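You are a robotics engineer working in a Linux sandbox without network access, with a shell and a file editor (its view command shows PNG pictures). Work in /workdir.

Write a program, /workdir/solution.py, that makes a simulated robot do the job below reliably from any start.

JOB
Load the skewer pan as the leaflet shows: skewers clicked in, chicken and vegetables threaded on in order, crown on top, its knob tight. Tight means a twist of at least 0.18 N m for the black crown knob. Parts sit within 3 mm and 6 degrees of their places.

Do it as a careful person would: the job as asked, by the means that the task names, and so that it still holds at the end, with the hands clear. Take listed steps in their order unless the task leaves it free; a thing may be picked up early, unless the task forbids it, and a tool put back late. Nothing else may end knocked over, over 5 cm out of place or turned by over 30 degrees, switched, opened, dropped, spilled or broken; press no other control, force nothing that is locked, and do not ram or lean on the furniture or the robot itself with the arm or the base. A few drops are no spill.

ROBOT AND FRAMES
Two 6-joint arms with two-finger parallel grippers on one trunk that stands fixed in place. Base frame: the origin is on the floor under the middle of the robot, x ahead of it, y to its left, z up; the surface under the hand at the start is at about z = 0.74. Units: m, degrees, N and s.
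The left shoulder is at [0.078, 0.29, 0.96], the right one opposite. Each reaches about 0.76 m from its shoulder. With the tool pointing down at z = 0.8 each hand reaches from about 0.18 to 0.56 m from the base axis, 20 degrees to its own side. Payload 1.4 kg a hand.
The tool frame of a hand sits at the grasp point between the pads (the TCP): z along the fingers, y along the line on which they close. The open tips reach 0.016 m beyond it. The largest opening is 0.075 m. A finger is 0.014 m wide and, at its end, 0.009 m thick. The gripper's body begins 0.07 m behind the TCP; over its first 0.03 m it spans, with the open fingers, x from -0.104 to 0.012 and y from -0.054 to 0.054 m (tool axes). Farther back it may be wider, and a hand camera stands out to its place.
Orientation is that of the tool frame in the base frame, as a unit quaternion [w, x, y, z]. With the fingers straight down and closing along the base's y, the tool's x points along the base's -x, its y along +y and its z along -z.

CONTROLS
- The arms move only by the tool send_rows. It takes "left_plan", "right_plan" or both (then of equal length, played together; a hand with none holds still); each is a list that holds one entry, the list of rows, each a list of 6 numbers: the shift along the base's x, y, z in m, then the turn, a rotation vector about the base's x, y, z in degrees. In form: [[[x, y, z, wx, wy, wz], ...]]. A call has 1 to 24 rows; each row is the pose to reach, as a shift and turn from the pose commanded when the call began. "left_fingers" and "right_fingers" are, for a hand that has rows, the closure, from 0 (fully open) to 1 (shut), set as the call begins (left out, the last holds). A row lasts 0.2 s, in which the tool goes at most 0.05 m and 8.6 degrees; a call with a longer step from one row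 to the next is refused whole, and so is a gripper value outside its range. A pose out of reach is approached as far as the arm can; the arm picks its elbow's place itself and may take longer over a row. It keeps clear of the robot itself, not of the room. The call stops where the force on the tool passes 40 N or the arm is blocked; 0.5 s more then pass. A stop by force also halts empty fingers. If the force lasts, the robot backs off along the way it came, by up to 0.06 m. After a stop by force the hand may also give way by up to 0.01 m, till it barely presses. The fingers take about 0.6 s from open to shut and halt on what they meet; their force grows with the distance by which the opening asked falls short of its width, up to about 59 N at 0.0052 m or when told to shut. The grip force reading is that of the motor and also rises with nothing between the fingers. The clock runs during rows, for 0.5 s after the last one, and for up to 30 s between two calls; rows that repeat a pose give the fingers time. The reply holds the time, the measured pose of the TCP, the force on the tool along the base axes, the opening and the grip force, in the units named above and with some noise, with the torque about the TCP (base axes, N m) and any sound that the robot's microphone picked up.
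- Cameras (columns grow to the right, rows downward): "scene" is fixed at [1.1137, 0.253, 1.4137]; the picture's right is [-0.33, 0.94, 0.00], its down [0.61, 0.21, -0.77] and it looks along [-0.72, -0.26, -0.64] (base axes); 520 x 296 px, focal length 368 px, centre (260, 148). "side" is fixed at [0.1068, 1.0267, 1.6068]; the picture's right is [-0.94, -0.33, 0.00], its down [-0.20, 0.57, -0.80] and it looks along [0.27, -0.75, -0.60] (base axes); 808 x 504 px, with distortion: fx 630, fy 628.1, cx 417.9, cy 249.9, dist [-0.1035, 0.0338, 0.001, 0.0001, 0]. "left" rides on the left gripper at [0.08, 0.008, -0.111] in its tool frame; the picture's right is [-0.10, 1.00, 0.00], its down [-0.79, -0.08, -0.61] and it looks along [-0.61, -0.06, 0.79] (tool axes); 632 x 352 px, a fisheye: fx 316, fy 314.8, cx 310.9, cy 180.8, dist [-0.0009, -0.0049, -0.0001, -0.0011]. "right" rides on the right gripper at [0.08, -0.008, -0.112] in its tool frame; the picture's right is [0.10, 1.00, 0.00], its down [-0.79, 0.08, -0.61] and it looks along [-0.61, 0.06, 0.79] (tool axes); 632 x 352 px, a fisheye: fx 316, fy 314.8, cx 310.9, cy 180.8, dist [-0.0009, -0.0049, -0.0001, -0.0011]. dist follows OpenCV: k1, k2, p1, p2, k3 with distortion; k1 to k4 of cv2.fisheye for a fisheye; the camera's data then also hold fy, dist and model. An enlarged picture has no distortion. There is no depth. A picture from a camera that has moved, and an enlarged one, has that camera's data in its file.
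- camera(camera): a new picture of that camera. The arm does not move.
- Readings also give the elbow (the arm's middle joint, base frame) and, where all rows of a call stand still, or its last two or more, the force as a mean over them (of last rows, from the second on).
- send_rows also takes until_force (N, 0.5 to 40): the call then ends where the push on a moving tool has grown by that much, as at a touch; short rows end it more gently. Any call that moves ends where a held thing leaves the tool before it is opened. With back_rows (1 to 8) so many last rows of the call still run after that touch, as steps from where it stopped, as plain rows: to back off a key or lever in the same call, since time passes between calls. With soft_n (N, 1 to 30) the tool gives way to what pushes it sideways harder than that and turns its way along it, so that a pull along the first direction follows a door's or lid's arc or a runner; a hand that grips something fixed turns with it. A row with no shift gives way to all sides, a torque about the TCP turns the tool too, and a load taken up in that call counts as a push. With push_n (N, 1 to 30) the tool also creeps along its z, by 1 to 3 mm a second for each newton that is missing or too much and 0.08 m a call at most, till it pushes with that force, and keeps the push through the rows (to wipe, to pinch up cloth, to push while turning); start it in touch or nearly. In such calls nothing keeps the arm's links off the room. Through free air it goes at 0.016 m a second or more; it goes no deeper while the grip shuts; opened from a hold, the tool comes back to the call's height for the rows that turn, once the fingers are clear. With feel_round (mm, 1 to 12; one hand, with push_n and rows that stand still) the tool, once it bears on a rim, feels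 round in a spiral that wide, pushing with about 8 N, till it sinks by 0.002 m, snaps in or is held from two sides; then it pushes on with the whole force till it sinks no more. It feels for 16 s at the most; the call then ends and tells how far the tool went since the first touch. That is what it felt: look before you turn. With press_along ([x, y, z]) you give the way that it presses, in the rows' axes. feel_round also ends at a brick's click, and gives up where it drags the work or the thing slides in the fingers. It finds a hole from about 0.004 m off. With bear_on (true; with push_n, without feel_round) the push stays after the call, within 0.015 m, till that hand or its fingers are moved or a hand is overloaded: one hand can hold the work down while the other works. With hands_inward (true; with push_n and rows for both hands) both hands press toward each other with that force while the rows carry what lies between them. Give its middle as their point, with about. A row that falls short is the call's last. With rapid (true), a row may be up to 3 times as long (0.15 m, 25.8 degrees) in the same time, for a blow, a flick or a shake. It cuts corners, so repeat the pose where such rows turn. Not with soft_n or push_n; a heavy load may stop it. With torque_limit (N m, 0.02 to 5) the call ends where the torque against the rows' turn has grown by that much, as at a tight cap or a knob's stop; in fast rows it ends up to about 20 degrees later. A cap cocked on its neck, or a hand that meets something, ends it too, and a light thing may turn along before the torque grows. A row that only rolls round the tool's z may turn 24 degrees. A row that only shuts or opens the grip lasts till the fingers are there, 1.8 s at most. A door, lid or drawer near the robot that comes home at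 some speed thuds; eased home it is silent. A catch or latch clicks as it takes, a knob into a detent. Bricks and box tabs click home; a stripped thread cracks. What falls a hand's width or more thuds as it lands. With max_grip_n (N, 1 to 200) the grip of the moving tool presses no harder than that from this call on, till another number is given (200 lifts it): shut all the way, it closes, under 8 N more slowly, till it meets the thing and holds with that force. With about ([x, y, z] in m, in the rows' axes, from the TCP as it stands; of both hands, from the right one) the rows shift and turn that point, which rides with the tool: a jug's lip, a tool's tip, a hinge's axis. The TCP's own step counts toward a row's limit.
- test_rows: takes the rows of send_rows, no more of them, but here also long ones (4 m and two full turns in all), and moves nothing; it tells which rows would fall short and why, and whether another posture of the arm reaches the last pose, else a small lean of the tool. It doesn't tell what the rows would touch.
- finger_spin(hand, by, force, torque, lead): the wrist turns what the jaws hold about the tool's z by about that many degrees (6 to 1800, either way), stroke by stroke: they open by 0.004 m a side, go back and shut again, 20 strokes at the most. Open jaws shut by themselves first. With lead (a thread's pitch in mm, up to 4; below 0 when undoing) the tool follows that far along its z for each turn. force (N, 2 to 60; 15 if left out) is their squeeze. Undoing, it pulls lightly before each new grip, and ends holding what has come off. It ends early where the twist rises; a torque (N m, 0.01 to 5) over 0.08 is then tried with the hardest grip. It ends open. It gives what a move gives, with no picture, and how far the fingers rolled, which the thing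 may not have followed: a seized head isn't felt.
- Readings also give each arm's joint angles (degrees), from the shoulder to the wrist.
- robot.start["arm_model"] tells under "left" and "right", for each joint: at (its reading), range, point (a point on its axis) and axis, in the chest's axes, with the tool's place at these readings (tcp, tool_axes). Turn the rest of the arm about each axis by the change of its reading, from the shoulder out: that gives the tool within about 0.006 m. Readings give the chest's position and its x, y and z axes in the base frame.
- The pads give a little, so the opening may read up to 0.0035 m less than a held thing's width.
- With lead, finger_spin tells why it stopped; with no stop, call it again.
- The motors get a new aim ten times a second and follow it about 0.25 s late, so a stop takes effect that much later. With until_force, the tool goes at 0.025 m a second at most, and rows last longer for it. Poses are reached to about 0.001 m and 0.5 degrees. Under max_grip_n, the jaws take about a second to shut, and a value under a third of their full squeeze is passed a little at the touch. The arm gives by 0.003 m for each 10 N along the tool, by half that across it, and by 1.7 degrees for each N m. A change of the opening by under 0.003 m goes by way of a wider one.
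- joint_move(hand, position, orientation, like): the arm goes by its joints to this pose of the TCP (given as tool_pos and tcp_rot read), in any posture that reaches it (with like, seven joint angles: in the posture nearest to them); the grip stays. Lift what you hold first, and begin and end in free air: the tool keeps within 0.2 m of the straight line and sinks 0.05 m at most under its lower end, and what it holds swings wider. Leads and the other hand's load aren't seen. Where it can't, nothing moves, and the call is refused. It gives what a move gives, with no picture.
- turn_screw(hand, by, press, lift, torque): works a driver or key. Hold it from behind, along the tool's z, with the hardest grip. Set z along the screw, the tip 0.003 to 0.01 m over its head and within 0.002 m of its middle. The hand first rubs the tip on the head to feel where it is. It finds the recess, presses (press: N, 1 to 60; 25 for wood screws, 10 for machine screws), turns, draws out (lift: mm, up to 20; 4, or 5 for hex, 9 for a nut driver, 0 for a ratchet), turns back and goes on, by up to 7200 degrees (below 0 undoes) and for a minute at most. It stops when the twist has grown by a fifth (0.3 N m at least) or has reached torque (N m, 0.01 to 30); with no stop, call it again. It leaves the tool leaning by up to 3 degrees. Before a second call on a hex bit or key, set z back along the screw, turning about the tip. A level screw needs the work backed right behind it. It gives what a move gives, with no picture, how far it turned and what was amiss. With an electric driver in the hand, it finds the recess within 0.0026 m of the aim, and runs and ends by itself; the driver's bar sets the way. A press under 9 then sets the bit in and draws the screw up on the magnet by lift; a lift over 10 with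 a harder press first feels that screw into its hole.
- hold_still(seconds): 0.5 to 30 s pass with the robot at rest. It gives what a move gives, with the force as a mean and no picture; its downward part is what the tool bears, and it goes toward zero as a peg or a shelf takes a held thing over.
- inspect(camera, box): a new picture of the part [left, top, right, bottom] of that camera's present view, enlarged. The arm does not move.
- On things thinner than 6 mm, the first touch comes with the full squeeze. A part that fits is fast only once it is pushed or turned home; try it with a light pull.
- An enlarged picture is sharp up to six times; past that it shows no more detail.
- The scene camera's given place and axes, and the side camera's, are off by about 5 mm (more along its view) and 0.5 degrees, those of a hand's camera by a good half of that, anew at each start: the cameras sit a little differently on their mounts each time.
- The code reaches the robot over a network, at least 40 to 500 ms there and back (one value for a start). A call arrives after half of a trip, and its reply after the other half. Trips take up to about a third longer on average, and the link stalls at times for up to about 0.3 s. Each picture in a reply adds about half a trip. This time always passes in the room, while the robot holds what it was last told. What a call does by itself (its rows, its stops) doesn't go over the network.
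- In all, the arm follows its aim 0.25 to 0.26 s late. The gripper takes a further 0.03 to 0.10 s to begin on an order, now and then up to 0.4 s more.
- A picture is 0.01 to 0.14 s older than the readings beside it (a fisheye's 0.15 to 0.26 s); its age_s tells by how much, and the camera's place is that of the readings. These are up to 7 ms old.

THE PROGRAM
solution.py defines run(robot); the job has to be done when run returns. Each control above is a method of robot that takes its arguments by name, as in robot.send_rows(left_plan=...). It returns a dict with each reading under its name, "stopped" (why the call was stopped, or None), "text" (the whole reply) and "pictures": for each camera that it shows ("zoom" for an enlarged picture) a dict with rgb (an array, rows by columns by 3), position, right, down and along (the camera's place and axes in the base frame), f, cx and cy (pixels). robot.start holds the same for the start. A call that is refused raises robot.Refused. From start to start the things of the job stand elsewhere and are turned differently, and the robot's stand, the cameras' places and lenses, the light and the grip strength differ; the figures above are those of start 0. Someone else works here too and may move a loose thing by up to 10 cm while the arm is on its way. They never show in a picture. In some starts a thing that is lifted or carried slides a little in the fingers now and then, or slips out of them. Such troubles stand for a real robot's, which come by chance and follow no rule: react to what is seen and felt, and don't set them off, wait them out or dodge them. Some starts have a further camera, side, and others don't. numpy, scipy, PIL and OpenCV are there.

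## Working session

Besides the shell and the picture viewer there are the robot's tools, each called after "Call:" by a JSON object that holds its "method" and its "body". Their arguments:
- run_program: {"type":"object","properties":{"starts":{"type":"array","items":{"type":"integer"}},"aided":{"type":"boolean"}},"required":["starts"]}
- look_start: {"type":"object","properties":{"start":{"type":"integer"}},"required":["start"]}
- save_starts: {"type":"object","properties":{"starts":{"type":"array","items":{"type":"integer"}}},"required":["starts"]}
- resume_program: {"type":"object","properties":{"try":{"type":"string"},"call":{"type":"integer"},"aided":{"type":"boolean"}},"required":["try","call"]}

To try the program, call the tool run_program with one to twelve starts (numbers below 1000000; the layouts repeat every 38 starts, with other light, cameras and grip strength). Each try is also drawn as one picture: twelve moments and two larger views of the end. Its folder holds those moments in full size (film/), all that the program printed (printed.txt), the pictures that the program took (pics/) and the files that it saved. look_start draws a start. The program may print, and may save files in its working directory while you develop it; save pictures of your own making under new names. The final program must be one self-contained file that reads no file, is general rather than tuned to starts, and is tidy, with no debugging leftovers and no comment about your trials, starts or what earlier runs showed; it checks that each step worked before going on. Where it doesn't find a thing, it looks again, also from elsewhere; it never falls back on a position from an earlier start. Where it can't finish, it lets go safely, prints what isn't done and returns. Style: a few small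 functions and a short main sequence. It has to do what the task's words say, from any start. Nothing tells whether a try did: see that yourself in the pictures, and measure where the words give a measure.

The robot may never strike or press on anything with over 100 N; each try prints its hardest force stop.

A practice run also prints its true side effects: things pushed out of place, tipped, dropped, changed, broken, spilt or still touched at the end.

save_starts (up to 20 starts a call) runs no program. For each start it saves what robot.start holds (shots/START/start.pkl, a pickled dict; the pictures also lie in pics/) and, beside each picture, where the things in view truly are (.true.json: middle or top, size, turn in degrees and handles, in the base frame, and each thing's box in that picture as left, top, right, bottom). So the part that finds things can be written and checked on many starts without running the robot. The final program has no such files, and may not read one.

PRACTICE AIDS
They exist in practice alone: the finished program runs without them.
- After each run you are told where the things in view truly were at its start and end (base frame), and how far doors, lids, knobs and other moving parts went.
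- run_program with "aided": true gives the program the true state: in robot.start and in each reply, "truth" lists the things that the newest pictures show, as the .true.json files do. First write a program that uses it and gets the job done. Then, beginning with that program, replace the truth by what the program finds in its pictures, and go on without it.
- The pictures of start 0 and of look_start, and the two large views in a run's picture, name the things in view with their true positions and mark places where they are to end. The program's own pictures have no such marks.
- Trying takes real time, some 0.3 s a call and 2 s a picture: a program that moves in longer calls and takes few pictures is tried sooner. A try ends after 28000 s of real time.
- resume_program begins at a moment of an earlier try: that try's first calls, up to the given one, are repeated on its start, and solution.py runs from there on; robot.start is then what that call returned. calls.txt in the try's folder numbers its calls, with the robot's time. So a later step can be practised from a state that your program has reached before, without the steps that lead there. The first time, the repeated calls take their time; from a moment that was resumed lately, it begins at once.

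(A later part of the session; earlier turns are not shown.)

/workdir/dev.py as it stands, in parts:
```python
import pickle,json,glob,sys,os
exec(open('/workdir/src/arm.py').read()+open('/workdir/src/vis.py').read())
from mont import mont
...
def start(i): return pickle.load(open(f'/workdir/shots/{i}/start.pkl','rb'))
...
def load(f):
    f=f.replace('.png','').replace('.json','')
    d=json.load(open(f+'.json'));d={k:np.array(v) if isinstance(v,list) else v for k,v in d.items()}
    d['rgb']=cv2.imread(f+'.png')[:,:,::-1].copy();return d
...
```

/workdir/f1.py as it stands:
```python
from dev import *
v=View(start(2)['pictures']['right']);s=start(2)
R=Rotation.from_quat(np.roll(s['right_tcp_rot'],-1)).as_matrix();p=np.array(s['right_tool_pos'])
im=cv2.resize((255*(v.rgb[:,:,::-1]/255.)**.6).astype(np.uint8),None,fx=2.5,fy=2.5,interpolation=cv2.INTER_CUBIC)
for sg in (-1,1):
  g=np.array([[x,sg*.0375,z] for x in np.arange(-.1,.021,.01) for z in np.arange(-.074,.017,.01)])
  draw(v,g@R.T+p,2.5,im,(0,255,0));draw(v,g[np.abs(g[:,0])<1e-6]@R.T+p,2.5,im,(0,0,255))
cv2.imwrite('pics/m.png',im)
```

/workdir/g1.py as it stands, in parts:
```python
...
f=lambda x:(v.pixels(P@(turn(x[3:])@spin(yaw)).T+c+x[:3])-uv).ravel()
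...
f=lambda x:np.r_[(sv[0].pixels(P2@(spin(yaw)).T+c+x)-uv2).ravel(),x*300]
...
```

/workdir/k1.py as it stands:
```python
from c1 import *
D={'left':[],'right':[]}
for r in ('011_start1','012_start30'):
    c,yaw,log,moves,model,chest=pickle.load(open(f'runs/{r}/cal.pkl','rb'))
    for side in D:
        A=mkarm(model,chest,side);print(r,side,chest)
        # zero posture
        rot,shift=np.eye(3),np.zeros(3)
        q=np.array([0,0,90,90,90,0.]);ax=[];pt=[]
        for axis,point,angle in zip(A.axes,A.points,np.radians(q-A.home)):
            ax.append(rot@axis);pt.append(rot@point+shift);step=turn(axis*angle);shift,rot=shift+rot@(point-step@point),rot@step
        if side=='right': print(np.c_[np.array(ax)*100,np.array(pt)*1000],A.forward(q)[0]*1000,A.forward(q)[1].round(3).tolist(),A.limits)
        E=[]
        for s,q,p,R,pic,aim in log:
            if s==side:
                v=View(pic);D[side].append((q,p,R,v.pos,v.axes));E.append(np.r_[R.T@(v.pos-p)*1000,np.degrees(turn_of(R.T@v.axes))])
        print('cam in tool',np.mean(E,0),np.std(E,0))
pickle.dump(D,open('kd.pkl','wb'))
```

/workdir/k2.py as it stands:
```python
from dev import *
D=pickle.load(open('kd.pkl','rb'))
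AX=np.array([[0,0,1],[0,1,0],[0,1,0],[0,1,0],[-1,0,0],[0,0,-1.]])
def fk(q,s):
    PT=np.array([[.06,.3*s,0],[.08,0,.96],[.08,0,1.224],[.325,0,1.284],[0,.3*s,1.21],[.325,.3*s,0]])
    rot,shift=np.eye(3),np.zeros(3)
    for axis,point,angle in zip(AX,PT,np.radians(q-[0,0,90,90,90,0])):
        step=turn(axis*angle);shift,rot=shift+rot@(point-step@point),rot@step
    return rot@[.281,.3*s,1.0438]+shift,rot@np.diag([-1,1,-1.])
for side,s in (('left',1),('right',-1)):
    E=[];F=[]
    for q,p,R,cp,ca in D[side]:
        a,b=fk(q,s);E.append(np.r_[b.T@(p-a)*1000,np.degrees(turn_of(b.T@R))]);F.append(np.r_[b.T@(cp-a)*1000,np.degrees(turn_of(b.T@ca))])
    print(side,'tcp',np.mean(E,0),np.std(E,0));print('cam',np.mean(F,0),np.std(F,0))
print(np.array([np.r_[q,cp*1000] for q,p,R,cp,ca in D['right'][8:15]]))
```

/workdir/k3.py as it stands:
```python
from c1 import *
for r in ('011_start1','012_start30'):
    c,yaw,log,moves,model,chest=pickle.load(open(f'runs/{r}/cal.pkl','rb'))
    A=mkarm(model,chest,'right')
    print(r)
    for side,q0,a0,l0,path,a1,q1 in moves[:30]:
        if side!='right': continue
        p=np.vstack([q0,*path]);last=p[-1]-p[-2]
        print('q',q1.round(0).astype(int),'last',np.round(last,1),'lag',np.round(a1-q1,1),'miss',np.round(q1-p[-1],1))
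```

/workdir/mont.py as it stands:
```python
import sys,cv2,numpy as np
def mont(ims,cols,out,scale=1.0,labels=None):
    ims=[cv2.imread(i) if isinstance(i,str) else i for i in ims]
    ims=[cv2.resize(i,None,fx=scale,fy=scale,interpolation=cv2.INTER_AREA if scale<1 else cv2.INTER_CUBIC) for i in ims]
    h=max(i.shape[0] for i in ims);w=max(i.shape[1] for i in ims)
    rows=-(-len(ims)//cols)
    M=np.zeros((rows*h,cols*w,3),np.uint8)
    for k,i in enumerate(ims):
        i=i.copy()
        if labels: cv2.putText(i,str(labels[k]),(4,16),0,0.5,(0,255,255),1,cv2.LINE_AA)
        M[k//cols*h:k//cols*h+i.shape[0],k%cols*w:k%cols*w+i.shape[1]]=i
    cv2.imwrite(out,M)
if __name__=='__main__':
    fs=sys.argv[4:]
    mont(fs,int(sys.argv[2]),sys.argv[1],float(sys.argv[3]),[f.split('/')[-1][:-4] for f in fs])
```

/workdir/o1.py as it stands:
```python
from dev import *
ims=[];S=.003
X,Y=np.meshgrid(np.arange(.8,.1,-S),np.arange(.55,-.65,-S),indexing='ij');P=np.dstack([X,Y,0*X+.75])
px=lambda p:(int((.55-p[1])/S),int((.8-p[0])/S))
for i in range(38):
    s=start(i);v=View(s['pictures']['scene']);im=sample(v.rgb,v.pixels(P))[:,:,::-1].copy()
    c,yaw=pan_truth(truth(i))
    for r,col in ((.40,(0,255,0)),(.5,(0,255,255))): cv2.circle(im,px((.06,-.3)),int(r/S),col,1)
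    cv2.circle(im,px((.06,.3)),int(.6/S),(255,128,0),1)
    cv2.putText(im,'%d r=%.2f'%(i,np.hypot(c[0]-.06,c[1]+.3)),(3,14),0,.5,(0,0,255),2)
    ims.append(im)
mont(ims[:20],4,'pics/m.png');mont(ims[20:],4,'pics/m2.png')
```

```bash
cd /workdir && cp src/arm.py old_arm.py && cp src/vis.py old_vis.py && sed -i "s#exec(open('/workdir/src/arm.py').read()+open('/workdir/src/vis.py').read())#exec(open('/workdir/old_arm.py').read()+open('/workdir/old_vis.py').read())#" dev.py && mkdir -p old && cp dev.py old/ && mv c1.py c2.py c3.py c4.py k1.py k2.py k3.py g1.py g2.py kin0.py lib0.py o1.py f1.py old/ && rm src/arm.py src/vis.py
cat > src/a_base.py <<'EOF'
"""Loads the skewer pan: skewers, four layers of food, crown and knob."""
import cv2
import numpy as np
from scipy.spatial.transform import Rotation

UP = np.array([0.0, 0.0, 1.0])
FLAT = np.array([1.0, 1.0, 0.0])
TABLE = 0.74


class Trouble(Exception):
    """A step did not work."""


# ---------------------------------------------------------------- geometry

def turn(vector):
    """Rotation matrix of a rotation vector in radians."""
    return cv2.Rodrigues(np.asarray(vector, float))[0]


def turn_of(matrix):
    """Rotation vector in radians of a rotation matrix."""
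    return Rotation.from_matrix(matrix).as_rotvec()


def spin(degrees):
    """Rotation about the vertical."""
    return turn(UP * np.radians(degrees))


def length(vector):
    return np.linalg.norm(vector, axis=-1)


def unit(vector):
    return vector / (length(vector)[..., None] + 1e-12)


def bearing(vector):
    return np.degrees(np.arctan2(vector[1], vector[0]))


def towards(degrees):
    """Level unit vectors at these bearings."""
    angle = np.radians(degrees)
    return np.stack([np.cos(angle), np.sin(angle), 0 * angle], -1)


def at_height(point, height):
    return point * FLAT + height * UP


def attitude(heading, lean):
    """Tool axes with the fingers down, leaning towards the heading; the camera is behind them."""
    return spin(heading) @ turn([0, np.radians(180 - lean), 0])


def slopes_of(function, x, step=1e-5):
    """A function's value and its numerical Jacobian, the parameters along the last axis."""
    value = function(x)
    return value, np.stack([(function(x + step * way) - value) / step for way in np.eye(len(x))], -1)
EOF
cat > src/b_view.py <<'EOF'


# ---------------------------------------------------------------- pictures

def sample(image, pixels):
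    """Interpolated image values; zero outside."""
    flat = pixels.reshape(-1, 2).astype(np.float32)
    padded = np.resize(flat, (-(-len(flat) // 1024), 1024, 2))
    values = cv2.remap(image, padded, None, cv2.INTER_LINEAR)
    return values.reshape(-1, *image.shape[2:])[:len(flat)].reshape(*pixels.shape[:-1], *image.shape[2:])


class View:
    """A hand camera's picture. Its axes are the columns right, down and along."""

    def __init__(self, picture, pos, axes):
        self.rgb, self.pos, self.axes = np.asarray(picture["rgb"]), pos, axes
        self.f = np.array([picture["f"], picture.get("fy", picture["f"])])
        self.centre = np.array([picture["cx"], picture["cy"]]) - 0.5
        self.fisheye = [*picture["dist"][::-1], 1] if picture.get("model") == "fisheye" else None
        self.clear = np.pad(np.ones(np.array(self.rgb.shape[:2]) - 6, np.float32), 3)
        self.gradients = {}

    def project(self, local):
        if self.fisheye is None:
            return local[..., :2] / np.maximum(local[..., 2:], 1e-3) * self.f + self.centre
        angle = np.arctan2(length(local[..., :2]), local[..., 2])[..., None]
        return unit(local[..., :2]) * angle * np.polyval(self.fisheye, angle ** 2) * self.f + self.centre

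    def pixels(self, points):
        return self.project((points - self.pos) @ self.axes)

    def point(self, pixels, height):
        """Where the pixels' rays meet a level plane."""
        flat = (np.asarray(pixels, float) - self.centre) / self.f
        off = length(flat)[..., None] + 1e-9
        depth = 1 + 0 * off if self.fisheye is None else off / np.tan(off / np.polyval(self.fisheye, off ** 2))
        rays = unit(np.concatenate([flat, depth], -1)) @ self.axes.T
        return self.pos + rays * (height - self.pos[2]) / np.minimum(rays[..., 2:], -1e-3)

    def hide(self, corners):
        """Leave out the part of the picture that a convex body covers."""
        share = np.linspace(0, 1, 6)[:, None, None, None]
        pixels = self.pixels(corners * share + corners[:, None] * (1 - share)).reshape(-1, 2)
        cv2.fillConvexPoly(self.clear, cv2.convexHull(np.clip(pixels, -9999, 9999).astype(np.int32)), 0)

    def outline(self, edges):
        """Pixels and normals of edge samples, each a point and a tangent."""
        pixels = self.pixels(edges[..., 0, :])
        way = self.pixels(edges[..., 0, :] + 1e-4 * edges[..., 1, :]) - pixels
        return pixels, unit(way[..., ::-1] * [1, -1])

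    def contrast(self, pixels, normals, blur):
        """Between 0 and 1: how clearly the colour changes across each normal and not along the edge."""
        if blur not in self.gradients:
            soft = cv2.GaussianBlur(np.sqrt(self.rgb.astype(np.float32) * 128), (0, 0), blur)
            self.gradients[blur] = [cv2.Sobel(soft, -1, dx, 1 - dx) * np.float32(0.2 * np.hypot(blur, 1))
                                    for dx in (1, 0)]
        gx, gy = (sample(image, pixels) for image in self.gradients[blur])
        nx, ny = normals[..., :1].astype(np.float32), normals[..., 1:].astype(np.float32)
        across = np.maximum(length(gx * nx + gy * ny) - length(gy * nx - gx * ny), 0)
        return across / (across + 10) * sample(self.clear, pixels)

    def nearest_edges(self, pixels, normals, reach):
        """For each sample the distance along its normal to the best edge within reach, and a weight."""
        offsets = np.linspace(-reach, reach, 25)
        found = self.contrast(pixels[:, None] + offsets[:, None] * normals[:, None], normals[:, None],
                              max(0.8, round(reach / 5)))
        middle = found[:, 1:-1]
        peaks = np.where((middle >= found[:, :-2]) & (middle > found[:, 2:]), middle, 0)
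        rows, best = np.arange(len(pixels)), np.argmax(peaks * np.exp(-(offsets[1:-1] / reach) ** 2), 1)
        a, b, c = (found[rows, best + k] for k in range(3))
        offset = offsets[best + 1] + reach / 24 * np.clip((a - c) / np.minimum(a - 2 * b + c, -1e-6), -1, 1)
        return offset, np.clip(peaks[rows, best] / 0.3 - 0.3, 0, 1) * (sample(self.clear, pixels) > 0.5)


def fit(view, shape, place, mean, cov, search=True):
    """Kalman update of parameters by the edges of a shape.

    place(x) gives the shape's position and axes in the view's frame, shape(eye) its edge samples as seen from
    there. Returns the parameters, their covariance and the share of the visible outline that lies on edges.
    """
    def outline(x):
        pos, rot = place(x)
        edges = shape((view.pos - pos) @ rot)
        pixels, normals = view.outline(edges @ rot.T + [pos, 0 * pos])
        return pixels, normals, slopes_of(lambda y: view.pixels(edges[:, 0] @ place(y)[1].T + place(y)[0]), x)[1]

    x, prior = mean, np.linalg.inv(cov)
    pixels, normals, slopes = outline(x)
    grain = max(0.6, 0.00025 * view.f[0] / length((place(x)[0] - view.pos)))
    if search:
        shift = slopes.mean(0)
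        spread = shift @ cov @ shift.T + np.eye(2)
        far = min(3 * np.sqrt(spread.max()), 60 * grain)
        grid = np.mgrid[-far:far:2.5 * grain, -far:far:2.5 * grain].reshape(2, -1).T
        odds = np.sum(grid @ np.linalg.inv(spread) * grid, 1)
        score = view.contrast(pixels + grid[odds < 12, None], normals, round(2.5 * grain)).mean(1)
        best = grid[odds < 12][np.argmax(score * (1 - 0.015 * odds[odds < 12]))]
        x = x + cov @ shift.T @ np.linalg.solve(spread, best)
    for reach in np.array([12, 9, 6, 4, 3, 3]) * grain:
        pixels, normals, slopes = outline(x)
        offset, weight = view.nearest_edges(pixels, normals, reach)
        slopes, step = np.einsum("nk,nkp->np", normals, slopes), 0 * x
        for _ in range(5):
            trust = weight / (1 + (4 * (offset - slopes @ step) / reach) ** 2) / (2 * grain) ** 2
            known = prior + slopes.T * trust @ slopes
            step = np.linalg.solve(known, slopes.T @ (trust * offset) + prior @ (mean - x))
        x = x + step
    seen = sample(view.clear, pixels).sum()
    support = np.sum(weight * (np.abs(offset - slopes @ step) < 1.3 * grain)) / max(seen, 0.4 * len(pixels))
    return x, np.linalg.inv(known), support


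def ring(centre, radius, count, first=0.0, last=360.0):
    """Edge samples of a level arc."""
    out = towards(first + (last - first) * (np.arange(count) + 0.5) / count)
    return np.stack([centre + radius * out, np.cross(UP, out)], 1)


def line(first, last, count):
    first, last = np.array(first, float), np.array(last, float)
    share = (np.arange(count)[:, None] + 0.5) / count
    return np.stack([first + share * (last - first), 0 * share + unit(last - first)], 1)


def flanks(eye, axis, profile, count):
    """Edge samples of both sides of an upright rod or cone; profile is two pairs of radius and height."""
    side = unit(np.cross(UP, axis - eye))
    return np.vstack([line(*[axis + way * r * side + z * UP for r, z in profile], count) for way in (-1, 1)])
EOF
cat > src/c_arm.py <<'EOF'


# ---------------------------------------------------------------- arms

JOINTS = [0, 1, 3, 4, 5, 6]
FRICTION = np.array([[-0.5, -1.65, -1.25, -1.3, -1.15, -0.9], [0.45, 1.3, 1.0, 1.2, 1.3, 0.9]])
BACKLASH = np.array([0.18, 0.08, 0.05, 0.12, 0.17, 0.2])
STIFFNESS = np.radians([80, 80, 80, 10, 10, 10])
OPENING = 0.075


def finger(side, gap):
    """Corners of a finger in the tool frame, with a small margin."""
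    corners = np.array([[0.007, -0.001, 0.022], [-0.006, -0.001, 0.022], [0.007, 0.009, 0.022],
                        [0.016, -0.001, -0.07], [0.016, 0.042, -0.05], [-0.065, -0.001, -0.06],
                        [-0.065, 0.03, -0.06], [0.016, 0.042, -0.07]])
    return (corners + [0, gap / 2, 0]) * [1, side, 1]


class Arm:
    """One arm, with what has been learnt about how its true pose differs from its readings.

    state: joint offsets (6), shift of the base (3), shift and turn of the camera on its mount (6), and the
    pan's x, y and turn, which is the landmark for all of these.
    """

    def __init__(self, robot, side):
        self.robot, self.side = robot, side
        model, chest = robot.start["arm_model"][side], np.array(robot.start["chest position"])
        self.axes, self.points = unit(np.array(model["axis"])[JOINTS]), np.array(model["point"])[JOINTS] + chest
        self.zero, self.limits = np.array(model["at"])[JOINTS], np.array(model["range"])[JOINTS].T
        self.zero_tool = np.array(model["tcp"]) + chest, Rotation.from_matrix(np.array(model["tool_axes"]).T).as_matrix()
        self.base = self.points[0] * FLAT
        self.note(robot.start)
        self.aim, self.way, self.closure = self.q.copy(), np.zeros(6), 0.0
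        picture = robot.start["pictures"][side]
        pos, rot, _ = self.forward(self.q)
        axes = Rotation.from_matrix(np.column_stack([picture[key] for key in ("right", "down", "along")]))
        self.mount = (np.array(picture["position"]) - pos) @ rot, rot.T @ axes.as_matrix()
        self.state = np.zeros(18)
        self.middle = self.solve(self.base * [1, 0.7, 0] + [0.32, 0, 0.92], attitude(0, 0))
        slopes = np.eye(18)
        slopes[6:9, :6] = -self.forward(self.middle)[2][:3] * np.pi / 180
        spread = [0.7, 1.2, 1.8, 2.5, 1.8, 2.5] + [0.004] * 3 + [0.002] * 3 + [0.006] * 3 + [0.1, 0.1, 60]
        self.cov = slopes * np.square(spread) @ slopes.T

    def note(self, reply):
        self.reply = reply
        self.q = np.array(reply[self.side + "_joint angles"])[JOINTS]
        self.gap = reply[self.side + "_finger_gap"]

    def forward(self, q):
        """Tool position, tool axes and Jacobian at joint angles q, as the readings have them."""
        rot, shift, axes, points = np.eye(3), np.zeros(3), [], []
        for axis, point, angle in zip(self.axes, self.points, np.radians(q - self.zero)):
            axes.append(rot @ axis)
            points.append(rot @ point + shift)
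            step = turn(axis * angle)
            shift, rot = shift + rot @ (point - step @ point), rot @ step
        pos = rot @ self.zero_tool[0] + shift
        return pos, rot @ self.zero_tool[1], np.hstack([np.cross(axes, pos - points), axes]).T

    def links(self):
        """Best guess of the true joint angles."""
        return self.q - BACKLASH * self.way + self.state[:6]

    def pose(self):
        pos, rot, _ = self.forward(self.links())
        return pos + self.state[6:9], rot

    def camera(self, state, q):
        pos, rot, _ = self.forward(q + state[:6])
        return pos + state[6:9] + rot @ (self.mount[0] + state[9:12]), rot @ turn(state[12:15]) @ self.mount[1]

    def solve(self, pos, rot, q=None, margin=4.0):
        """True joint angles for a pose, or None if it is out of reach."""
        q, offset = self.links() if q is None else q, self.state[:6]
        for _ in range(30):
            at, axes, jacobian = self.forward(q)
            error = np.r_[pos - self.state[6:9] - at, turn_of(rot @ axes.T)]
            if np.abs(error).max() < 5e-5:
                return q
            step = np.degrees(np.linalg.solve(jacobian.T @ jacobian + 1e-6 * np.eye(6), jacobian.T @ error))
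            q = np.clip(q + step * min(1, 25 / np.abs(step).max()), *(self.limits + offset + [[margin], [-margin]]))
        return None

    def send(self, aims, **options):
        """Play joint aims as rows, split up as the limits of a row and a call require."""
        rows = [self.aim]
        for aim in aims:
            last, (p0, r0, _), (p1, r1, _) = rows[-1], self.forward(rows[-1]), self.forward(aim)
            count = int(max(length(p1 - p0) / 0.043, np.degrees(length(turn_of(r1 @ r0.T))) / 7.5)) + 1
            rows += [last + (aim - last) * (k + 1) / count for k in range(count)]
        for first in range(1, len(rows), 24):
            pos, rot, _ = self.forward(self.aim)
            poses = [self.forward(q) for q in rows[first:first + 24]]
            options[self.side + "_plan"] = [[[*(p - pos), *np.degrees(turn_of(r @ rot.T))] for p, r, _ in poses]]
            options[self.side + "_fingers"] = float(self.closure)
            self.note(self.robot.send_rows(**options))
            self.aim = rows[first:first + 24][-1]
            if self.reply["stopped"]:
                self.resume()
                raise Trouble("the %s arm was stopped: %s" % (self.side, self.reply["stopped"]))

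    def resume(self):
        """Work out the motors' aim from their torque after a move that the robot has ended by itself."""
        wrench = np.r_[self.reply[self.side + "_wrist_force"], self.reply[self.side + "_torque"]]
        self.aim = self.q - self.forward(self.q)[2].T @ wrench / STIFFNESS

    def follow(self, path, push=0.0, **options):
        """Pass through true joint angles, each motor's aim leading by what its friction and a push down take."""
        aims, at, aim = [], self.links(), self.aim
        for q in path:
            moves = np.abs(q - at) > 0.08
            self.way, at = np.where(moves, np.sign(q - at), self.way), np.where(moves, q, at)
            lead = np.where(self.way > 0, FRICTION[1], FRICTION[0]) + BACKLASH * self.way
            aim = np.where(moves | (push != 0), at - self.state[:6] + lead, aim)
            aims.append(aim - push * self.forward(q)[2][2] / STIFFNESS)
        self.send(aims + aims[-1:], **options)

    def straight(self, pos, rot, step=0.035, start=None):
        """Joint angles along a straight line."""
        q = self.links() if start is None else start
        p0, r0, _ = self.forward(q)
        p0, swing, path = p0 + self.state[6:9], turn_of(rot @ r0.T), []
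        count = int(max(length(pos - p0) / step, np.degrees(length(swing)) / 6.5)) + 1
        for share in np.arange(1, count + 1) / count:
            q = self.solve(p0 + (pos - p0) * share, turn(swing * share) @ r0, q, margin=2.0)
            if q is None:
                raise Trouble("the %s arm does not reach %s" % (self.side, np.round(pos, 2)))
            path.append(q)
        return path

    def go(self, pos, rot, step=0.035, **options):
        self.follow(self.straight(pos, rot, step), **options)

    def grip(self, opening, **options):
        self.closure = np.clip(1 - opening / OPENING, 0, 1)
        self.send([self.aim], **options)

    def view(self, picture):
        view = View(picture, *self.camera(self.state, self.links() - self.state[:6]))
        pos, rot = self.pose()
        body = np.array([[x, y, z] for x in (-0.1, 0.016) for y in (-0.08, 0.08) for z in (-0.056, -0.1)])
        for corners in finger(1, self.gap), finger(-1, self.gap), body:
            view.hide(corners @ rot.T + pos)
        return view

    def look(self, point=None, radius=0.03):
        """A new picture; given a point, an enlarged one of what lies within radius of it."""
        if point is None:
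            return self.view(self.robot.camera(camera=self.side)["pictures"][self.side])
        whole = self.view(self.robot.start["pictures"][self.side])
        size = np.array(whole.rgb.shape[1::-1])
        half = np.clip(radius * whole.f[0] / length(point - whole.pos), 50, size[1] / 2)
        middle = np.clip(whole.pixels(point), half, size - half)
        box = [int(value) for value in (*(middle - half), *(middle + half))]
        return self.view(self.robot.inspect(camera=self.side, box=box)["pictures"]["zoom"])
EOF
python - <<'EOF'
import json
for n in ('007','008','009','016','017'):
    d=json.load(open(f'/workdir/runs/009_start11/pics/{n}_zoom.json'));print(d)
EOF
grep -n inspect runs/009_start11/solution.py
```

```text
{'position': [0.3445, -0.2374, 1.0273], 'right': [-0.3363, 0.9417, -0.0119], 'down': [0.6414, 0.2382, 0.7293], 'along': [0.6896, 0.2376, -0.684], 'f': 544.3, 'cx': 335.9, 'cy': 489.6, 'age_s': 0.171}
{'position': [0.3445, -0.2375, 1.0273], 'right': [-0.3362, 0.9418, -0.0119], 'down': [0.6414, 0.2381, 0.7293], 'along': [0.6897, 0.2376, -0.684], 'f': 1891.2, 'cx': 389.4, 'cy': 339.1, 'age_s': 0.159}
{'position': [0.3444, -0.2375, 1.0274], 'right': [-0.3361, 0.9418, -0.0119], 'down': [0.6414, 0.238, 0.7294], 'along': [0.6897, 0.2375, -0.684], 'f': 1654.5, 'cx': 608.2, 'cy': 1153.7, 'age_s': 0.181}
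{'position': [0.174, -0.3432, 0.9182], 'right': [0.1955, 0.9807, -0.0086], 'down': [0.7141, -0.1364, 0.6867], 'along': [0.6722, -0.1403, -0.727], 'f': 667.5, 'cx': 332.1, 'cy': 478.4, 'age_s': 0.166}
{'position': [0.174, -0.3432, 0.9182], 'right': [0.1955, 0.9807, -0.0086], 'down': [0.714, -0.1364, 0.6867], 'along': [0.6722, -0.1403, -0.7269], 'f': 1839.5, 'cx': 352.4, 'cy': 710.3, 'age_s': 0.177}
165:    return robot.inspect(camera=cam,box=[int(u-half),int(v-half*.6),int(u+half),int(v+half*.6)])
```

```bash
cd /workdir && cat > src/d_shapes.py <<'EOF'


# ---------------------------------------------------------------- shapes of the parts

ORIGIN = np.zeros(3)
RIM, SOCKET_TOP, SHOULDER, STUD_TOP = 0.022, 0.032, 0.138, 0.166
SOCKETS = 0.062 * towards(np.array([-30.0, 90.0, 210.0]))
SPIGOT, COLLAR, SHAFT, CONE = 0.019, 0.003, 0.125, 0.012
SKEWER_TIP = SOCKET_TOP + COLLAR + SHAFT
BLOCK_TOP = 0.029
BLOCK_HOLES = np.array([[0, -0.045, 0], [0, 0, 0], [0, 0.045, 0]])


def shifted(edges, by):
    return edges + [by, ORIGIN]


def skewer_shape(eye, low=0.0, high=SHAFT):
    """A skewer, from the underside of its collar."""
    top = COLLAR + SHAFT
    parts = [flanks(eye, ORIGIN, [(0.003, COLLAR + low + 0.008), (0.003, COLLAR + min(high, SHAFT - CONE))], 10)]
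    if low == 0:
        parts.append(ring(UP * COLLAR, 0.011, 20))
    if high == SHAFT:
        parts.append(flanks(eye, ORIGIN, [(0.003, top - CONE), (0.0005, top)], 4))
    return np.vstack(parts)


def pan_shape(eye, stacks):
    """The pan with its handle along x; stacks tells for each socket how many pieces it holds, -1 if no skewer."""
    parts = [ring(UP * RIM, 0.1, 60, 15, 345), ring(UP * SHOULDER, 0.006, 10), ring(UP * STUD_TOP, 0.002, 6),
             flanks(eye, ORIGIN, [(0.006, 0.03), (0.006, SHOULDER)], 10),
             flanks(eye, ORIGIN, [(0.003, SHOULDER + 0.005), (0.003, STUD_TOP - 0.003)], 5)]
    for socket, count in zip(SOCKETS + UP * SOCKET_TOP, stacks):
        if count < 0:
            parts += [ring(socket, 0.01, 24), ring(socket, 0.0045, 8)]
        else:
            parts.append(shifted(skewer_shape(eye - socket, low=0.022 * count), socket))
    return np.vstack(parts)


def block_shape(eye, holes):
    corners = np.array([[0.025, 0.065, 0], [-0.025, 0.065, 0], [-0.025, -0.065, 0], [0.025, -0.065, 0]]) + UP * BLOCK_TOP
    parts = [line(corners[k - 1], corners[k], 8 + 8 * (1 - k % 2)) for k in range(4)]
    return np.vstack(parts + [shifted(skewer_shape(eye - foot), foot) for foot in BLOCK_HOLES[holes] + UP * BLOCK_TOP])
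EOF
cat > src/e_find.py <<'EOF'


# ---------------------------------------------------------------- finding things

def sight_pan(arm, view, stacks):
    """Correct the arm's calibration and the pan's place by a view; tells whether the pan was seen where expected."""
    q = arm.links() - arm.state[:6]

    def place(x):
        pos, axes = arm.camera(x[:18], q + x[18:])
        rot = view.axes @ axes.T
        return view.pos + rot @ (np.r_[x[15:17], TABLE] - pos), rot @ spin(x[17])

    cov = np.eye(24) * 0.1 ** 2
    cov[:18, :18] = arm.cov
    x, cov, support = fit(view, lambda eye: pan_shape(eye, stacks), place, np.r_[arm.state, np.zeros(6)], cov)
    trace("pan", view, lambda eye: pan_shape(eye, stacks), *place(x), support)
    if support > 0.4:
        arm.state, arm.cov = x[:18], cov[:18, :18]
        view.pos, view.axes = arm.camera(arm.state, q + x[18:])
    return support > 0.4


def locate(view, shape, pos, rot, spread, search=True):
    """Position, axes and support of a shape near a guess; spread gives the doubt in m and in degrees."""
    def place(x):
        return pos + x[:3], turn(np.radians(x[3:])) @ rot

    x, _, support = fit(view, shape, place, np.zeros(6), np.diag(np.square(spread)), search)
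    trace("locate", view, shape, *place(x), support)
    return (*place(x), support)


def viewpoint(arm, point, heading, lean, height, down=14):
    """Joint angles from which the camera sees the point that many degrees above the middle of its picture."""
    for more in range(0, 40, 5):
        rot = attitude(heading, lean + more)
        lens = rot @ arm.mount[0]
        back = (height + lens[2] - point[2]) * np.tan(np.radians(lean + more + 37.6 - down))
        pos = at_height(point - back * towards(heading) - lens, height)
        q = arm.solve(pos, rot, arm.middle)
        if q is not None and length((pos - arm.base) * FLAT) > 0.17:
            return q
    return None
EOF
cat > src/dbg.py <<'EOF'

# ---- dev only
import pickle,os
np.set_printoptions(suppress=True,linewidth=220,precision=1,floatmode='fixed')
_N=[0]
def overlay(view,shape,pos,rot,im=None,col=(0,255,0)):
    sc=2 if view.fisheye is not None else 1
    if im is None:
        im=cv2.resize(view.rgb[:,:,::-1],None,fx=sc,fy=sc,interpolation=cv2.INTER_CUBIC)
        m=cv2.resize(view.clear,None,fx=sc,fy=sc,interpolation=cv2.INTER_NEAREST)<.5;im[m]=(im[m]*[1,.75,.75]).astype(np.uint8)
    px=view.pixels(shape((view.pos-pos)@rot)[:,0]@rot.T+pos)
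    for u,v in np.clip((px+.5)*sc-.5,-99,1999): cv2.circle(im,(int(u*16),int(v*16)),18,col,-1,cv2.LINE_AA,4)
    return im
def trace(tag,view,shape,pos,rot,support):
    _N[0]+=1;im=overlay(view,shape,pos,rot);cv2.putText(im,'%d %s %.2f'%(_N[0],tag,support),(5,25),0,.8,(0,255,255),2)
    cv2.imwrite(OUT+'t%03d_%s.jpg'%(_N[0],tag),im,[cv2.IMWRITE_JPEG_QUALITY,85])
    print('  [%d]'%_N[0],tag,'%.2f'%support,pos*1000,np.degrees(turn_of(rot)))
OUT=''
def show(A,tag='',p=None,R=None):
    r=A.reply;h=A.side;a,b=A.pose()
    print(tag,'t',r['clock'],*(['err',(a-p)*1000] if p is not None else ['p',a*1000]),*([np.degrees(turn_of(b@R.T))] if R is not None else []),'F',r[h+'_wrist_force'],'gap',A.gap,sounds(r))
def sounds(r): return [l for l in r['text'].split('\n') if 'sound' in l.lower() or 'click' in l or 'thud' in l]
def things(r,name): return [t for t in r.get('truth',[]) if name in t['name']]
def pan_truth(r):
    pan=things(r,'pan')[0];y=np.radians(pan['yaw']);return np.array([*(np.array(pan['centre'][:2])-0.0335*np.array([np.cos(y),np.sin(y)])),0.74]),pan['yaw']
class Spy:
    def __init__(s,robot): s.r=robot;s.start=robot.start;s.Refused=robot.Refused;s.last=robot.start;s.n=0
    def __getattr__(s,k):
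        f=getattr(s.r,k)
        def g(**kw):
            r=f(**kw);s.n+=1
            if r.get('truth'): s.last=r
            return r
        return g
EOF
cat > exp.py <<'EOF'
def swing(A,q,**o):
    a=A.links();n=int(np.abs(q-a).max()/7)+1
    A.follow([a+(q-a)*(k+1)/n for k in range(n)],**o)
def calib(A,robot,stacks=(-1,-1,-1)):
    robot.camera(camera='scene');c,yaw=pan_truth(robot.last)
    A.state[15:]=[*c[:2],yaw];A.cov[15:,15:]=np.diag([.01,.01,3])**2
    rad=bearing(c-A.base)
    for h,l,z in ((0,10,1.0),(-45,0,.97),(-15,30,1.0),(45,0,.97),(15,20,1.08)):
        q=viewpoint(A,c+UP*.03,rad+h,l,z)
        if q is None: print('no view',h,l,z);continue
        swing(A,q);v=A.look();ok=sight_pan(A,v,stacks)
        print(ok,A.state[:6],A.state[6:12]*1000,np.degrees(A.state[12:15]),(A.state[15:17]-pan_truth(robot.last)[0][:2])*1000,A.state[17]-yaw)
def run(robot):
    robot=Spy(robot)
    A=Arm(robot,'right');L=Arm(robot,'left')
    swing(L,L.solve(np.array([.25,.45,1.0]),attitude(30,0)))
    calib(A,robot)
    sk=things(robot.start,'skewer')[1:];a,b=[np.array(t['centre']) for t in sk[:2]]
    print(sk)
    c=np.r_[A.state[15:17],TABLE];S=SOCKETS@spin(A.state[17]).T+c
    far=np.argsort(-length((S-A.base)*FLAT));print('sockets',length((S-A.base)*FLAT))
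    s=S[far[0]]+UP*SOCKET_TOP
    lean=next(l for l in range(5,50,3) if A.solve(s+UP*.12,attitude(bearing(s-A.base),l),A.middle) is not None)+3;print('lean',lean)
    bp=at_height(b,TABLE);br=spin(bearing(b-a)-90)
    q=viewpoint(A,bp+UP*.04,bearing(bp-A.base)-20,0,.96,down=5);swing(A,q)
    v=A.look();bp,br,sup=locate(v,lambda e:block_shape(e,[0,1,2]),bp,br,[.005,.005,.002,.3,.3,3])
    v=A.look(bp+UP*.04,.08);bp,br,sup=locate(v,lambda e:block_shape(e,[0,1,2]),bp,br,[.003,.003,.002,.3,.3,2])
    print('block err',(bp-at_height(b,TABLE))*1000)
    feet=BLOCK_HOLES@br.T+bp+UP*BLOCK_TOP;foot=feet[np.argmin(feet[:,1])]
    R=attitude(bearing(feet[np.argmax(feet[:,1])]-foot)-90,lean);g=foot+UP*(COLLAR+SHAFT-.06/np.cos(np.radians(lean)))
    A.grip(.03)
    swing(A,A.solve(g+UP*.11,R));show(A,'above',g+UP*.11,R)
    v=A.look()
    A.go(g,R,step=.02);show(A,'at',g,R);A.go(g,R);show(A,'at',g,R)
    v=A.look(foot+UP*.01,.03);locate(v,lambda e:skewer_shape(e,high=.04),foot,np.eye(3),[.003,.003,.002,.3,.3,.1])
    A.grip(0);show(A,'shut',g,R)
    for k in (1,2,3): A.go(g+UP*.012*k,R,step=.004);show(A,'lift',g+UP*.012*k,R)
    p,r=A.pose();v=A.look(p+foot-g,.03);f,fr,sup=locate(v,lambda e:skewer_shape(e,high=.04),p+foot-g,np.eye(3),[.003,.003,.003,3,3,.1])
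    print('in hand',(f-p)@r*1000,(foot-g)@R*1000,p*1000,things(robot.last,'steel'))
    print(A.reply['text'])
    pickle.dump((A.state,A.cov,A.aim,A.way,A.mount,s,lean,(f-p)@r,r.T@fr),open('st.pkl','wb'))
EOF
cat > mk.sh <<'EOF'
#!/bin/bash
cd /workdir; cat src/[a-z]_*.py src/dbg.py ${1:-exp.py} > solution.py; python -c "import ast;ast.parse(open('solution.py').read())"
EOF
chmod +x mk.sh; ./mk.sh
```

```text
(no output)
```

Call:
{"method": "run_program", "body": {"starts": [0], "aided": true}}

```text
start 0: the program ran to its end; ended at 45 s after 26 calls; force stops 0; side effects: sk rod2 is still touched; picture: runs/013_start0/film.png
truly, at the start (base frame, m): skewer pan middle [0.551, -0.165, 0.821], turned -97.0 degrees; squash round middle [0.5, 0.166, 0.761], turned -84.0 degrees; chicken chunk middle [0.444, 0.419, 0.751], turned -33.0 degrees; courgette round middle [0.292, 0.334, 0.757], turned 111.0 degrees; carrot round middle [0.559, 0.088, 0.751], turned -105.0 degrees; courgette round middle [0.441, 0.076, 0.761], turned 95.0 degrees; chicken chunk middle [0.634, 0.079, 0.751], turned 67.0 degrees; courgette round middle [0.299, 0.163, 0.758], turned 1.0 degrees; squash round middle [0.385, 0.182, 0.761], turned -118.0 degrees; carrot round middle [0.511, 0.236, 0.761], turned -61.0 degrees; chicken chunk middle [0.479, 0.359, 0.761], turned -90.0 degrees; carrot round middle [0.28, 0.022, 0.751], turned 40.0 degrees; squash round middle [0.355, 0.007, 0.751], turned -80.0 degrees; three-armed crown middle [0.347, -0.294, 0.749], turned -76.0 degrees; steel skewer middle [0.325, -0.064, 0.823], turned -72.0 degrees; steel skewer middle [0.339, -0.107, 0.823], turned -72.0 degrees
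truly, at the end (base frame, m): skewer pan middle [0.551, -0.165, 0.821], turned -97.0 degrees; squash round middle [0.5, 0.166, 0.761], turned -84.0 degrees; chicken chunk middle [0.444, 0.419, 0.751], turned -33.0 degrees; courgette round middle [0.292, 0.334, 0.757], turned 111.0 degrees; carrot round middle [0.559, 0.088, 0.751], turned -105.0 degrees; courgette round middle [0.441, 0.076, 0.761], turned 95.0 degrees; chicken chunk middle [0.634, 0.079, 0.751], turned 67.0 degrees; courgette round middle [0.299, 0.163, 0.758], turned 1.0 degrees; squash round middle [0.385, 0.182, 0.761], turned -118.0 degrees; carrot round middle [0.511, 0.236, 0.761], turned -61.0 degrees; chicken chunk middle [0.479, 0.359, 0.761], turned -90.0 degrees; carrot round middle [0.28, 0.022, 0.751], turned 40.0 degrees; squash round middle [0.355, 0.007, 0.751], turned -80.0 degrees; three-armed crown middle [0.347, -0.294, 0.749], turned -76.0 degrees; steel skewer middle [0.324, -0.063, 0.823], turned -72.0 degrees; steel skewer middle [0.338, -0.106, 0.823], turned -73.0 degrees
 -0.11112627678720344
  [5] pan 0.67 [ 557.2 -130.4  740.0] [  0.0   0.0 -97.0]
True [ 0.0  0.2 -0.7  0.9  0.5 -0.9] [-0.6  2.0  1.9 -2.0  0.1 -0.1] [-0.0 -0.1 -0.0] [ 2.6 -0.0] -0.23463307697302582
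[{'name': 'steel skewer', 'centre': [0.325, -0.064, 0.823], 'size': [0.021, 0.021, 0.147], 'yaw': -72.0, 'tilt': 0, 'foot_top_z': [0.75, 0.897]}, {'name': 'steel skewer', 'centre': [0.339, -0.107, 0.823], 'size': [0.021, 0.021, 0.147], 'yaw': -72.0, 'tilt': 0, 'foot_top_z': [0.75, 0.897]}]
sockets [0.5 0.6 0.5]
lean 32
  [6] locate 0.80 [ 340.9 -104.6  743.9] [   0.1    0.2 -161.5]
  [7] locate 0.93 [ 339.9 -104.0  746.5] [   0.1    0.4 -161.2]
block err [0.9 3.0 6.5]
above t 31.6 err [-1.1 -2.0  1.9] [-0.2 -0.3 -0.2] F [5.2, 4.9, 2.5] gap 0.0301 []
at t 34.4 err [-3.2 -2.3 -3.3] [-0.6  0.6 -0.1] F [-0.3, 1.2, 4.5] gap 0.0301 []
at t 35.7 err [4.4 3.0 5.0] [ 0.5 -0.9  0.1] F [-0.4, 1.9, -4.4] gap 0.0301 []
  [8] locate 0.93 [ 355.1 -148.2  773.4] [ 0.0  0.0 -0.0]
shut t 38.9 err [4.5 3.2 5.5] [ 0.5 -1.0  0.3] F [0.9, 1.8, -0.3] gap 0.0046 []
lift t 40.6 err [3.3 0.8 3.0] [ 0.4 -1.1 -0.1] F [0.6, 1.6, -6.6] gap 0.0046 []
lift t 42.3 err [0.2 0.2 1.1] [ 0.3 -0.2 -0.3] F [-0.9, 1.4, -6.2] gap 0.0046 []
lift t 43.9 err [-0.7  0.0  1.2] [ 0.3 -0.2  0.2] F [-0.4, 1.9, -5.8] gap 0.0046 []
  [9] locate 0.91 [ 348.5 -147.8  805.0] [ 0.1  0.7 -0.0]
in hand [39.0  0.3 52.0] [30.3  0.0 48.6] [ 353.6 -146.6  869.7] [{'name': 'steel skewer', 'centre': [0.324, -0.063, 0.823], 'size': [0.021, 0.021, 0.147], 'yaw': -72.0, 'tilt': 0, 'foot_top_z': [0.75, 0.897]}, {'name': 'steel skewer', 'centre': [0.338, -0.106, 0.823], 'size': [0.021, 0.021, 0.147], 'yaw': -73.0, 'tilt': 0, 'foot_top_z': [0.75, 0.897]}]
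clock: 43.9
left_tool_pos: [0.2425, 0.4479, 1.0009]
left_tcp_rot: [-0.002, -0.26, 0.966, -0.007]
left_wrist_force: [1.9, 1.1, 0.0]
left_torque: [0.1, -0.04, 0.05]
left_finger_gap: 0.0749
left_finger_force: 0.1
left_joint angles: [-38.1, 2.1, 0.0, 97.9, 80.5, 89.4, -7.9]
left_elbow: [0.0821, 0.3167, 1.2238]
right_tool_pos: [0.3508, -0.1452, 0.8679]
right_tcp_rot: [0.275, -0.152, 0.948, 0.055]
right_wrist_force: [-0.4, 1.9, -5.8]
right_torque: [0.05, -0.16, -0.19]
right_finger_gap: 0.0046
right_finger_force: 59.1
right_joint angles: [28.8, 0.1, 0.0, 134.6, 13.1, 94.5, 9.3]
right_elbow: [0.0776, -0.2928, 1.2242]
right joints allow a turn about the tool's z of: [110.0, -130.0]
chest position: [0.0024, -0.0007, 0.9588]
chest axes: [[1.0, 0.0, 0.0], [0.0, 1.0, 0.0], [0.0, 0.0, 1.0]]
```

```bash
cd /workdir && head -c 1500 runs/013_start0/printed.txt | head -14; python mont.py pics/m.png 3 0.5 runs/013_start0/t0*.jpg
```

```text
  [1] pan 0.69 [ 558.2 -130.6  736.4] [  0.9   0.4 -98.1]
True [ 0.1 -0.1  0.3  0.5  0.5 -0.7] [ 2.6  2.5  4.1 -0.1  0.0 -1.0] [ 0.0 -0.0 -0.0] [ 1.4 -1.0] -0.5059577555418002
  [2] pan 0.60 [ 555.3 -131.2  739.2] [ -0.4   0.2 -97.3]
True [ 0.1 -0.3  0.2  0.7  0.7  0.0] [ 2.7  2.5  2.2 -1.2  0.1 -0.7] [-0.1 -0.1 -0.0] [ 2.4 -1.1] -0.9936459427102591
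  [3] pan 0.64 [ 556.5 -135.5  735.6] [ -0.0   0.4 -97.9]
True [ 0.0  0.4 -0.6  0.6  0.6 -1.0] [-1.1  2.3  3.6 -1.5 -0.3 -0.3] [-0.2 -0.1  0.0] [2.3 0.5] -0.07592956338140766
  [4] pan 0.63 [ 557.2 -133.9  738.9] [ -0.3  -0.0 -97.2]
True [ 0.0  0.2 -0.8  0.9  0.5 -1.0] [-0.4  2.1  1.8 -2.1 -0.2 -0.0] [-0.1 -0.1  0.0] [2.7 0.1] -0.11112627678720344
  [5] pan 0.67 [ 557.2 -130.4  740.0] [  0.0   0.0 -97.0]
True [ 0.0  0.2 -0.7  0.9  0.5 -0.9] [-0.6  2.0  1.9 -2.0  0.1 -0.1] [-0.0 -0.1 -0.0] [ 2.6 -0.0] -0.23463307697302582
[{'name': 'steel skewer', 'centre': [0.325, -0.064, 0.823], 'size': [0.021, 0.021, 0.147], 'yaw': -72.0, 'tilt': 0, 'foot_top_z': [0.75, 0.897]}, {'name': 'steel skewer', 'centre': [0.339, -0.107, 0.823], 'size': [0.021, 0.021, 0.147], 'yaw': -72.0, 'tilt': 0, 'foot_top_z': [0.75, 0.897]}]
sockets [0.5 0.6 0.5]
lean 32
  [6] locate 0.80 [ 340.9 -104.6  743.9] [   0.1    0.2 -161.5]
```

View /workdir/pics/m.png

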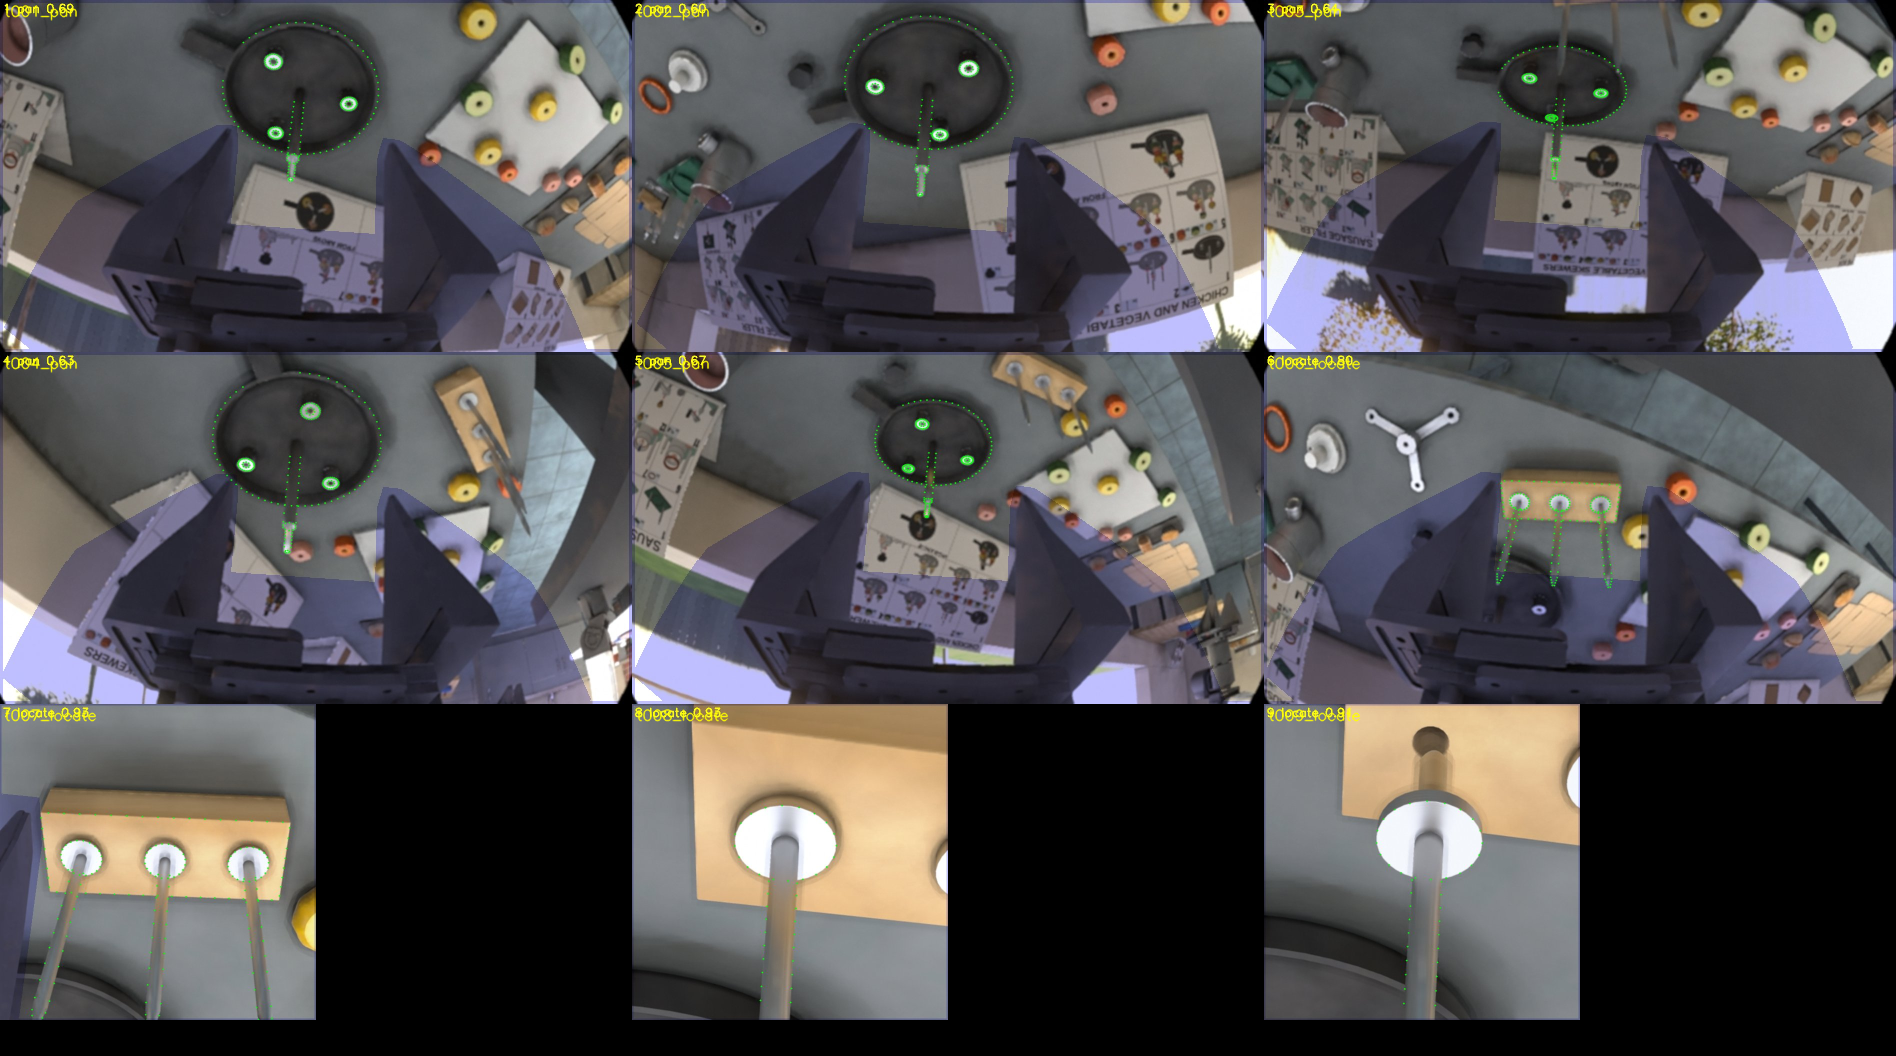

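```bash
cd /workdir && cat > exp_fr.py <<'EOF'
def swing(A,q,**o):
    a=A.links();n=int(np.abs(q-a).max()/7)+1
    A.follow([a+(q-a)*(k+1)/n for k in range(n)],**o)
def run(robot):
    rng=np.random.default_rng(int(robot.start['right_tool_pos'][0]*1e4));log=[]
    A=Arm(robot,'right');L=Arm(robot,'left')
    def rec(X,tag,q0,a0,goal): log.append((X.side,tag,q0,a0,goal,X.q.copy(),X.aim.copy(),X.way.copy(),np.r_[X.reply[X.side+'_wrist_force'],X.reply[X.side+'_torque']]))
    for X,N,sg in ((L,5,1),(A,11,-1)):
      for n in range(N):
        while 1:
            az=sg*rng.uniform(-15,15);r=rng.uniform(.22,.6);z=rng.uniform(.95,1.0) if r>.22 else .8
            if n%3==2: r=rng.uniform(.17,.2);z=.84;az=sg*50
            R=attitude(az+rng.uniform(-30,30),rng.uniform(0,45));p=X.base+r*towards(az)+z*UP
            if all(X.solve(p+d*UP,R,X.middle,8) is not None for d in (0,.04)): break
        q0,a0=X.q,X.aim;cur=X.pose()
        if cur[0][2]<.93: X.go(at_height(cur[0],.96),cur[1])
        q=X.solve(at_height(p,max(z+.04,.96)),R,X.middle)
        if q is None: continue
        swing(X,q);rec(X,'swing',q0,a0,q)
        for k,d in enumerate(([0,0,.015],[0,0,.01],[0,0,.005],[.003,.002,.005],[0,0,.005],[0,-.002,0],[0,0,.02])):
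            q0,a0=X.q,X.aim;path=X.straight(p+d,R,.01 if k else .02);X.follow(path);rec(X,'go%d'%k,q0,a0,path[-1])
    pickle.dump((log,robot.start['arm_model'],robot.start['chest position']),open('fr.pkl','wb'))
EOF
./mk.sh exp_fr.py
```

```text
(no output)
```

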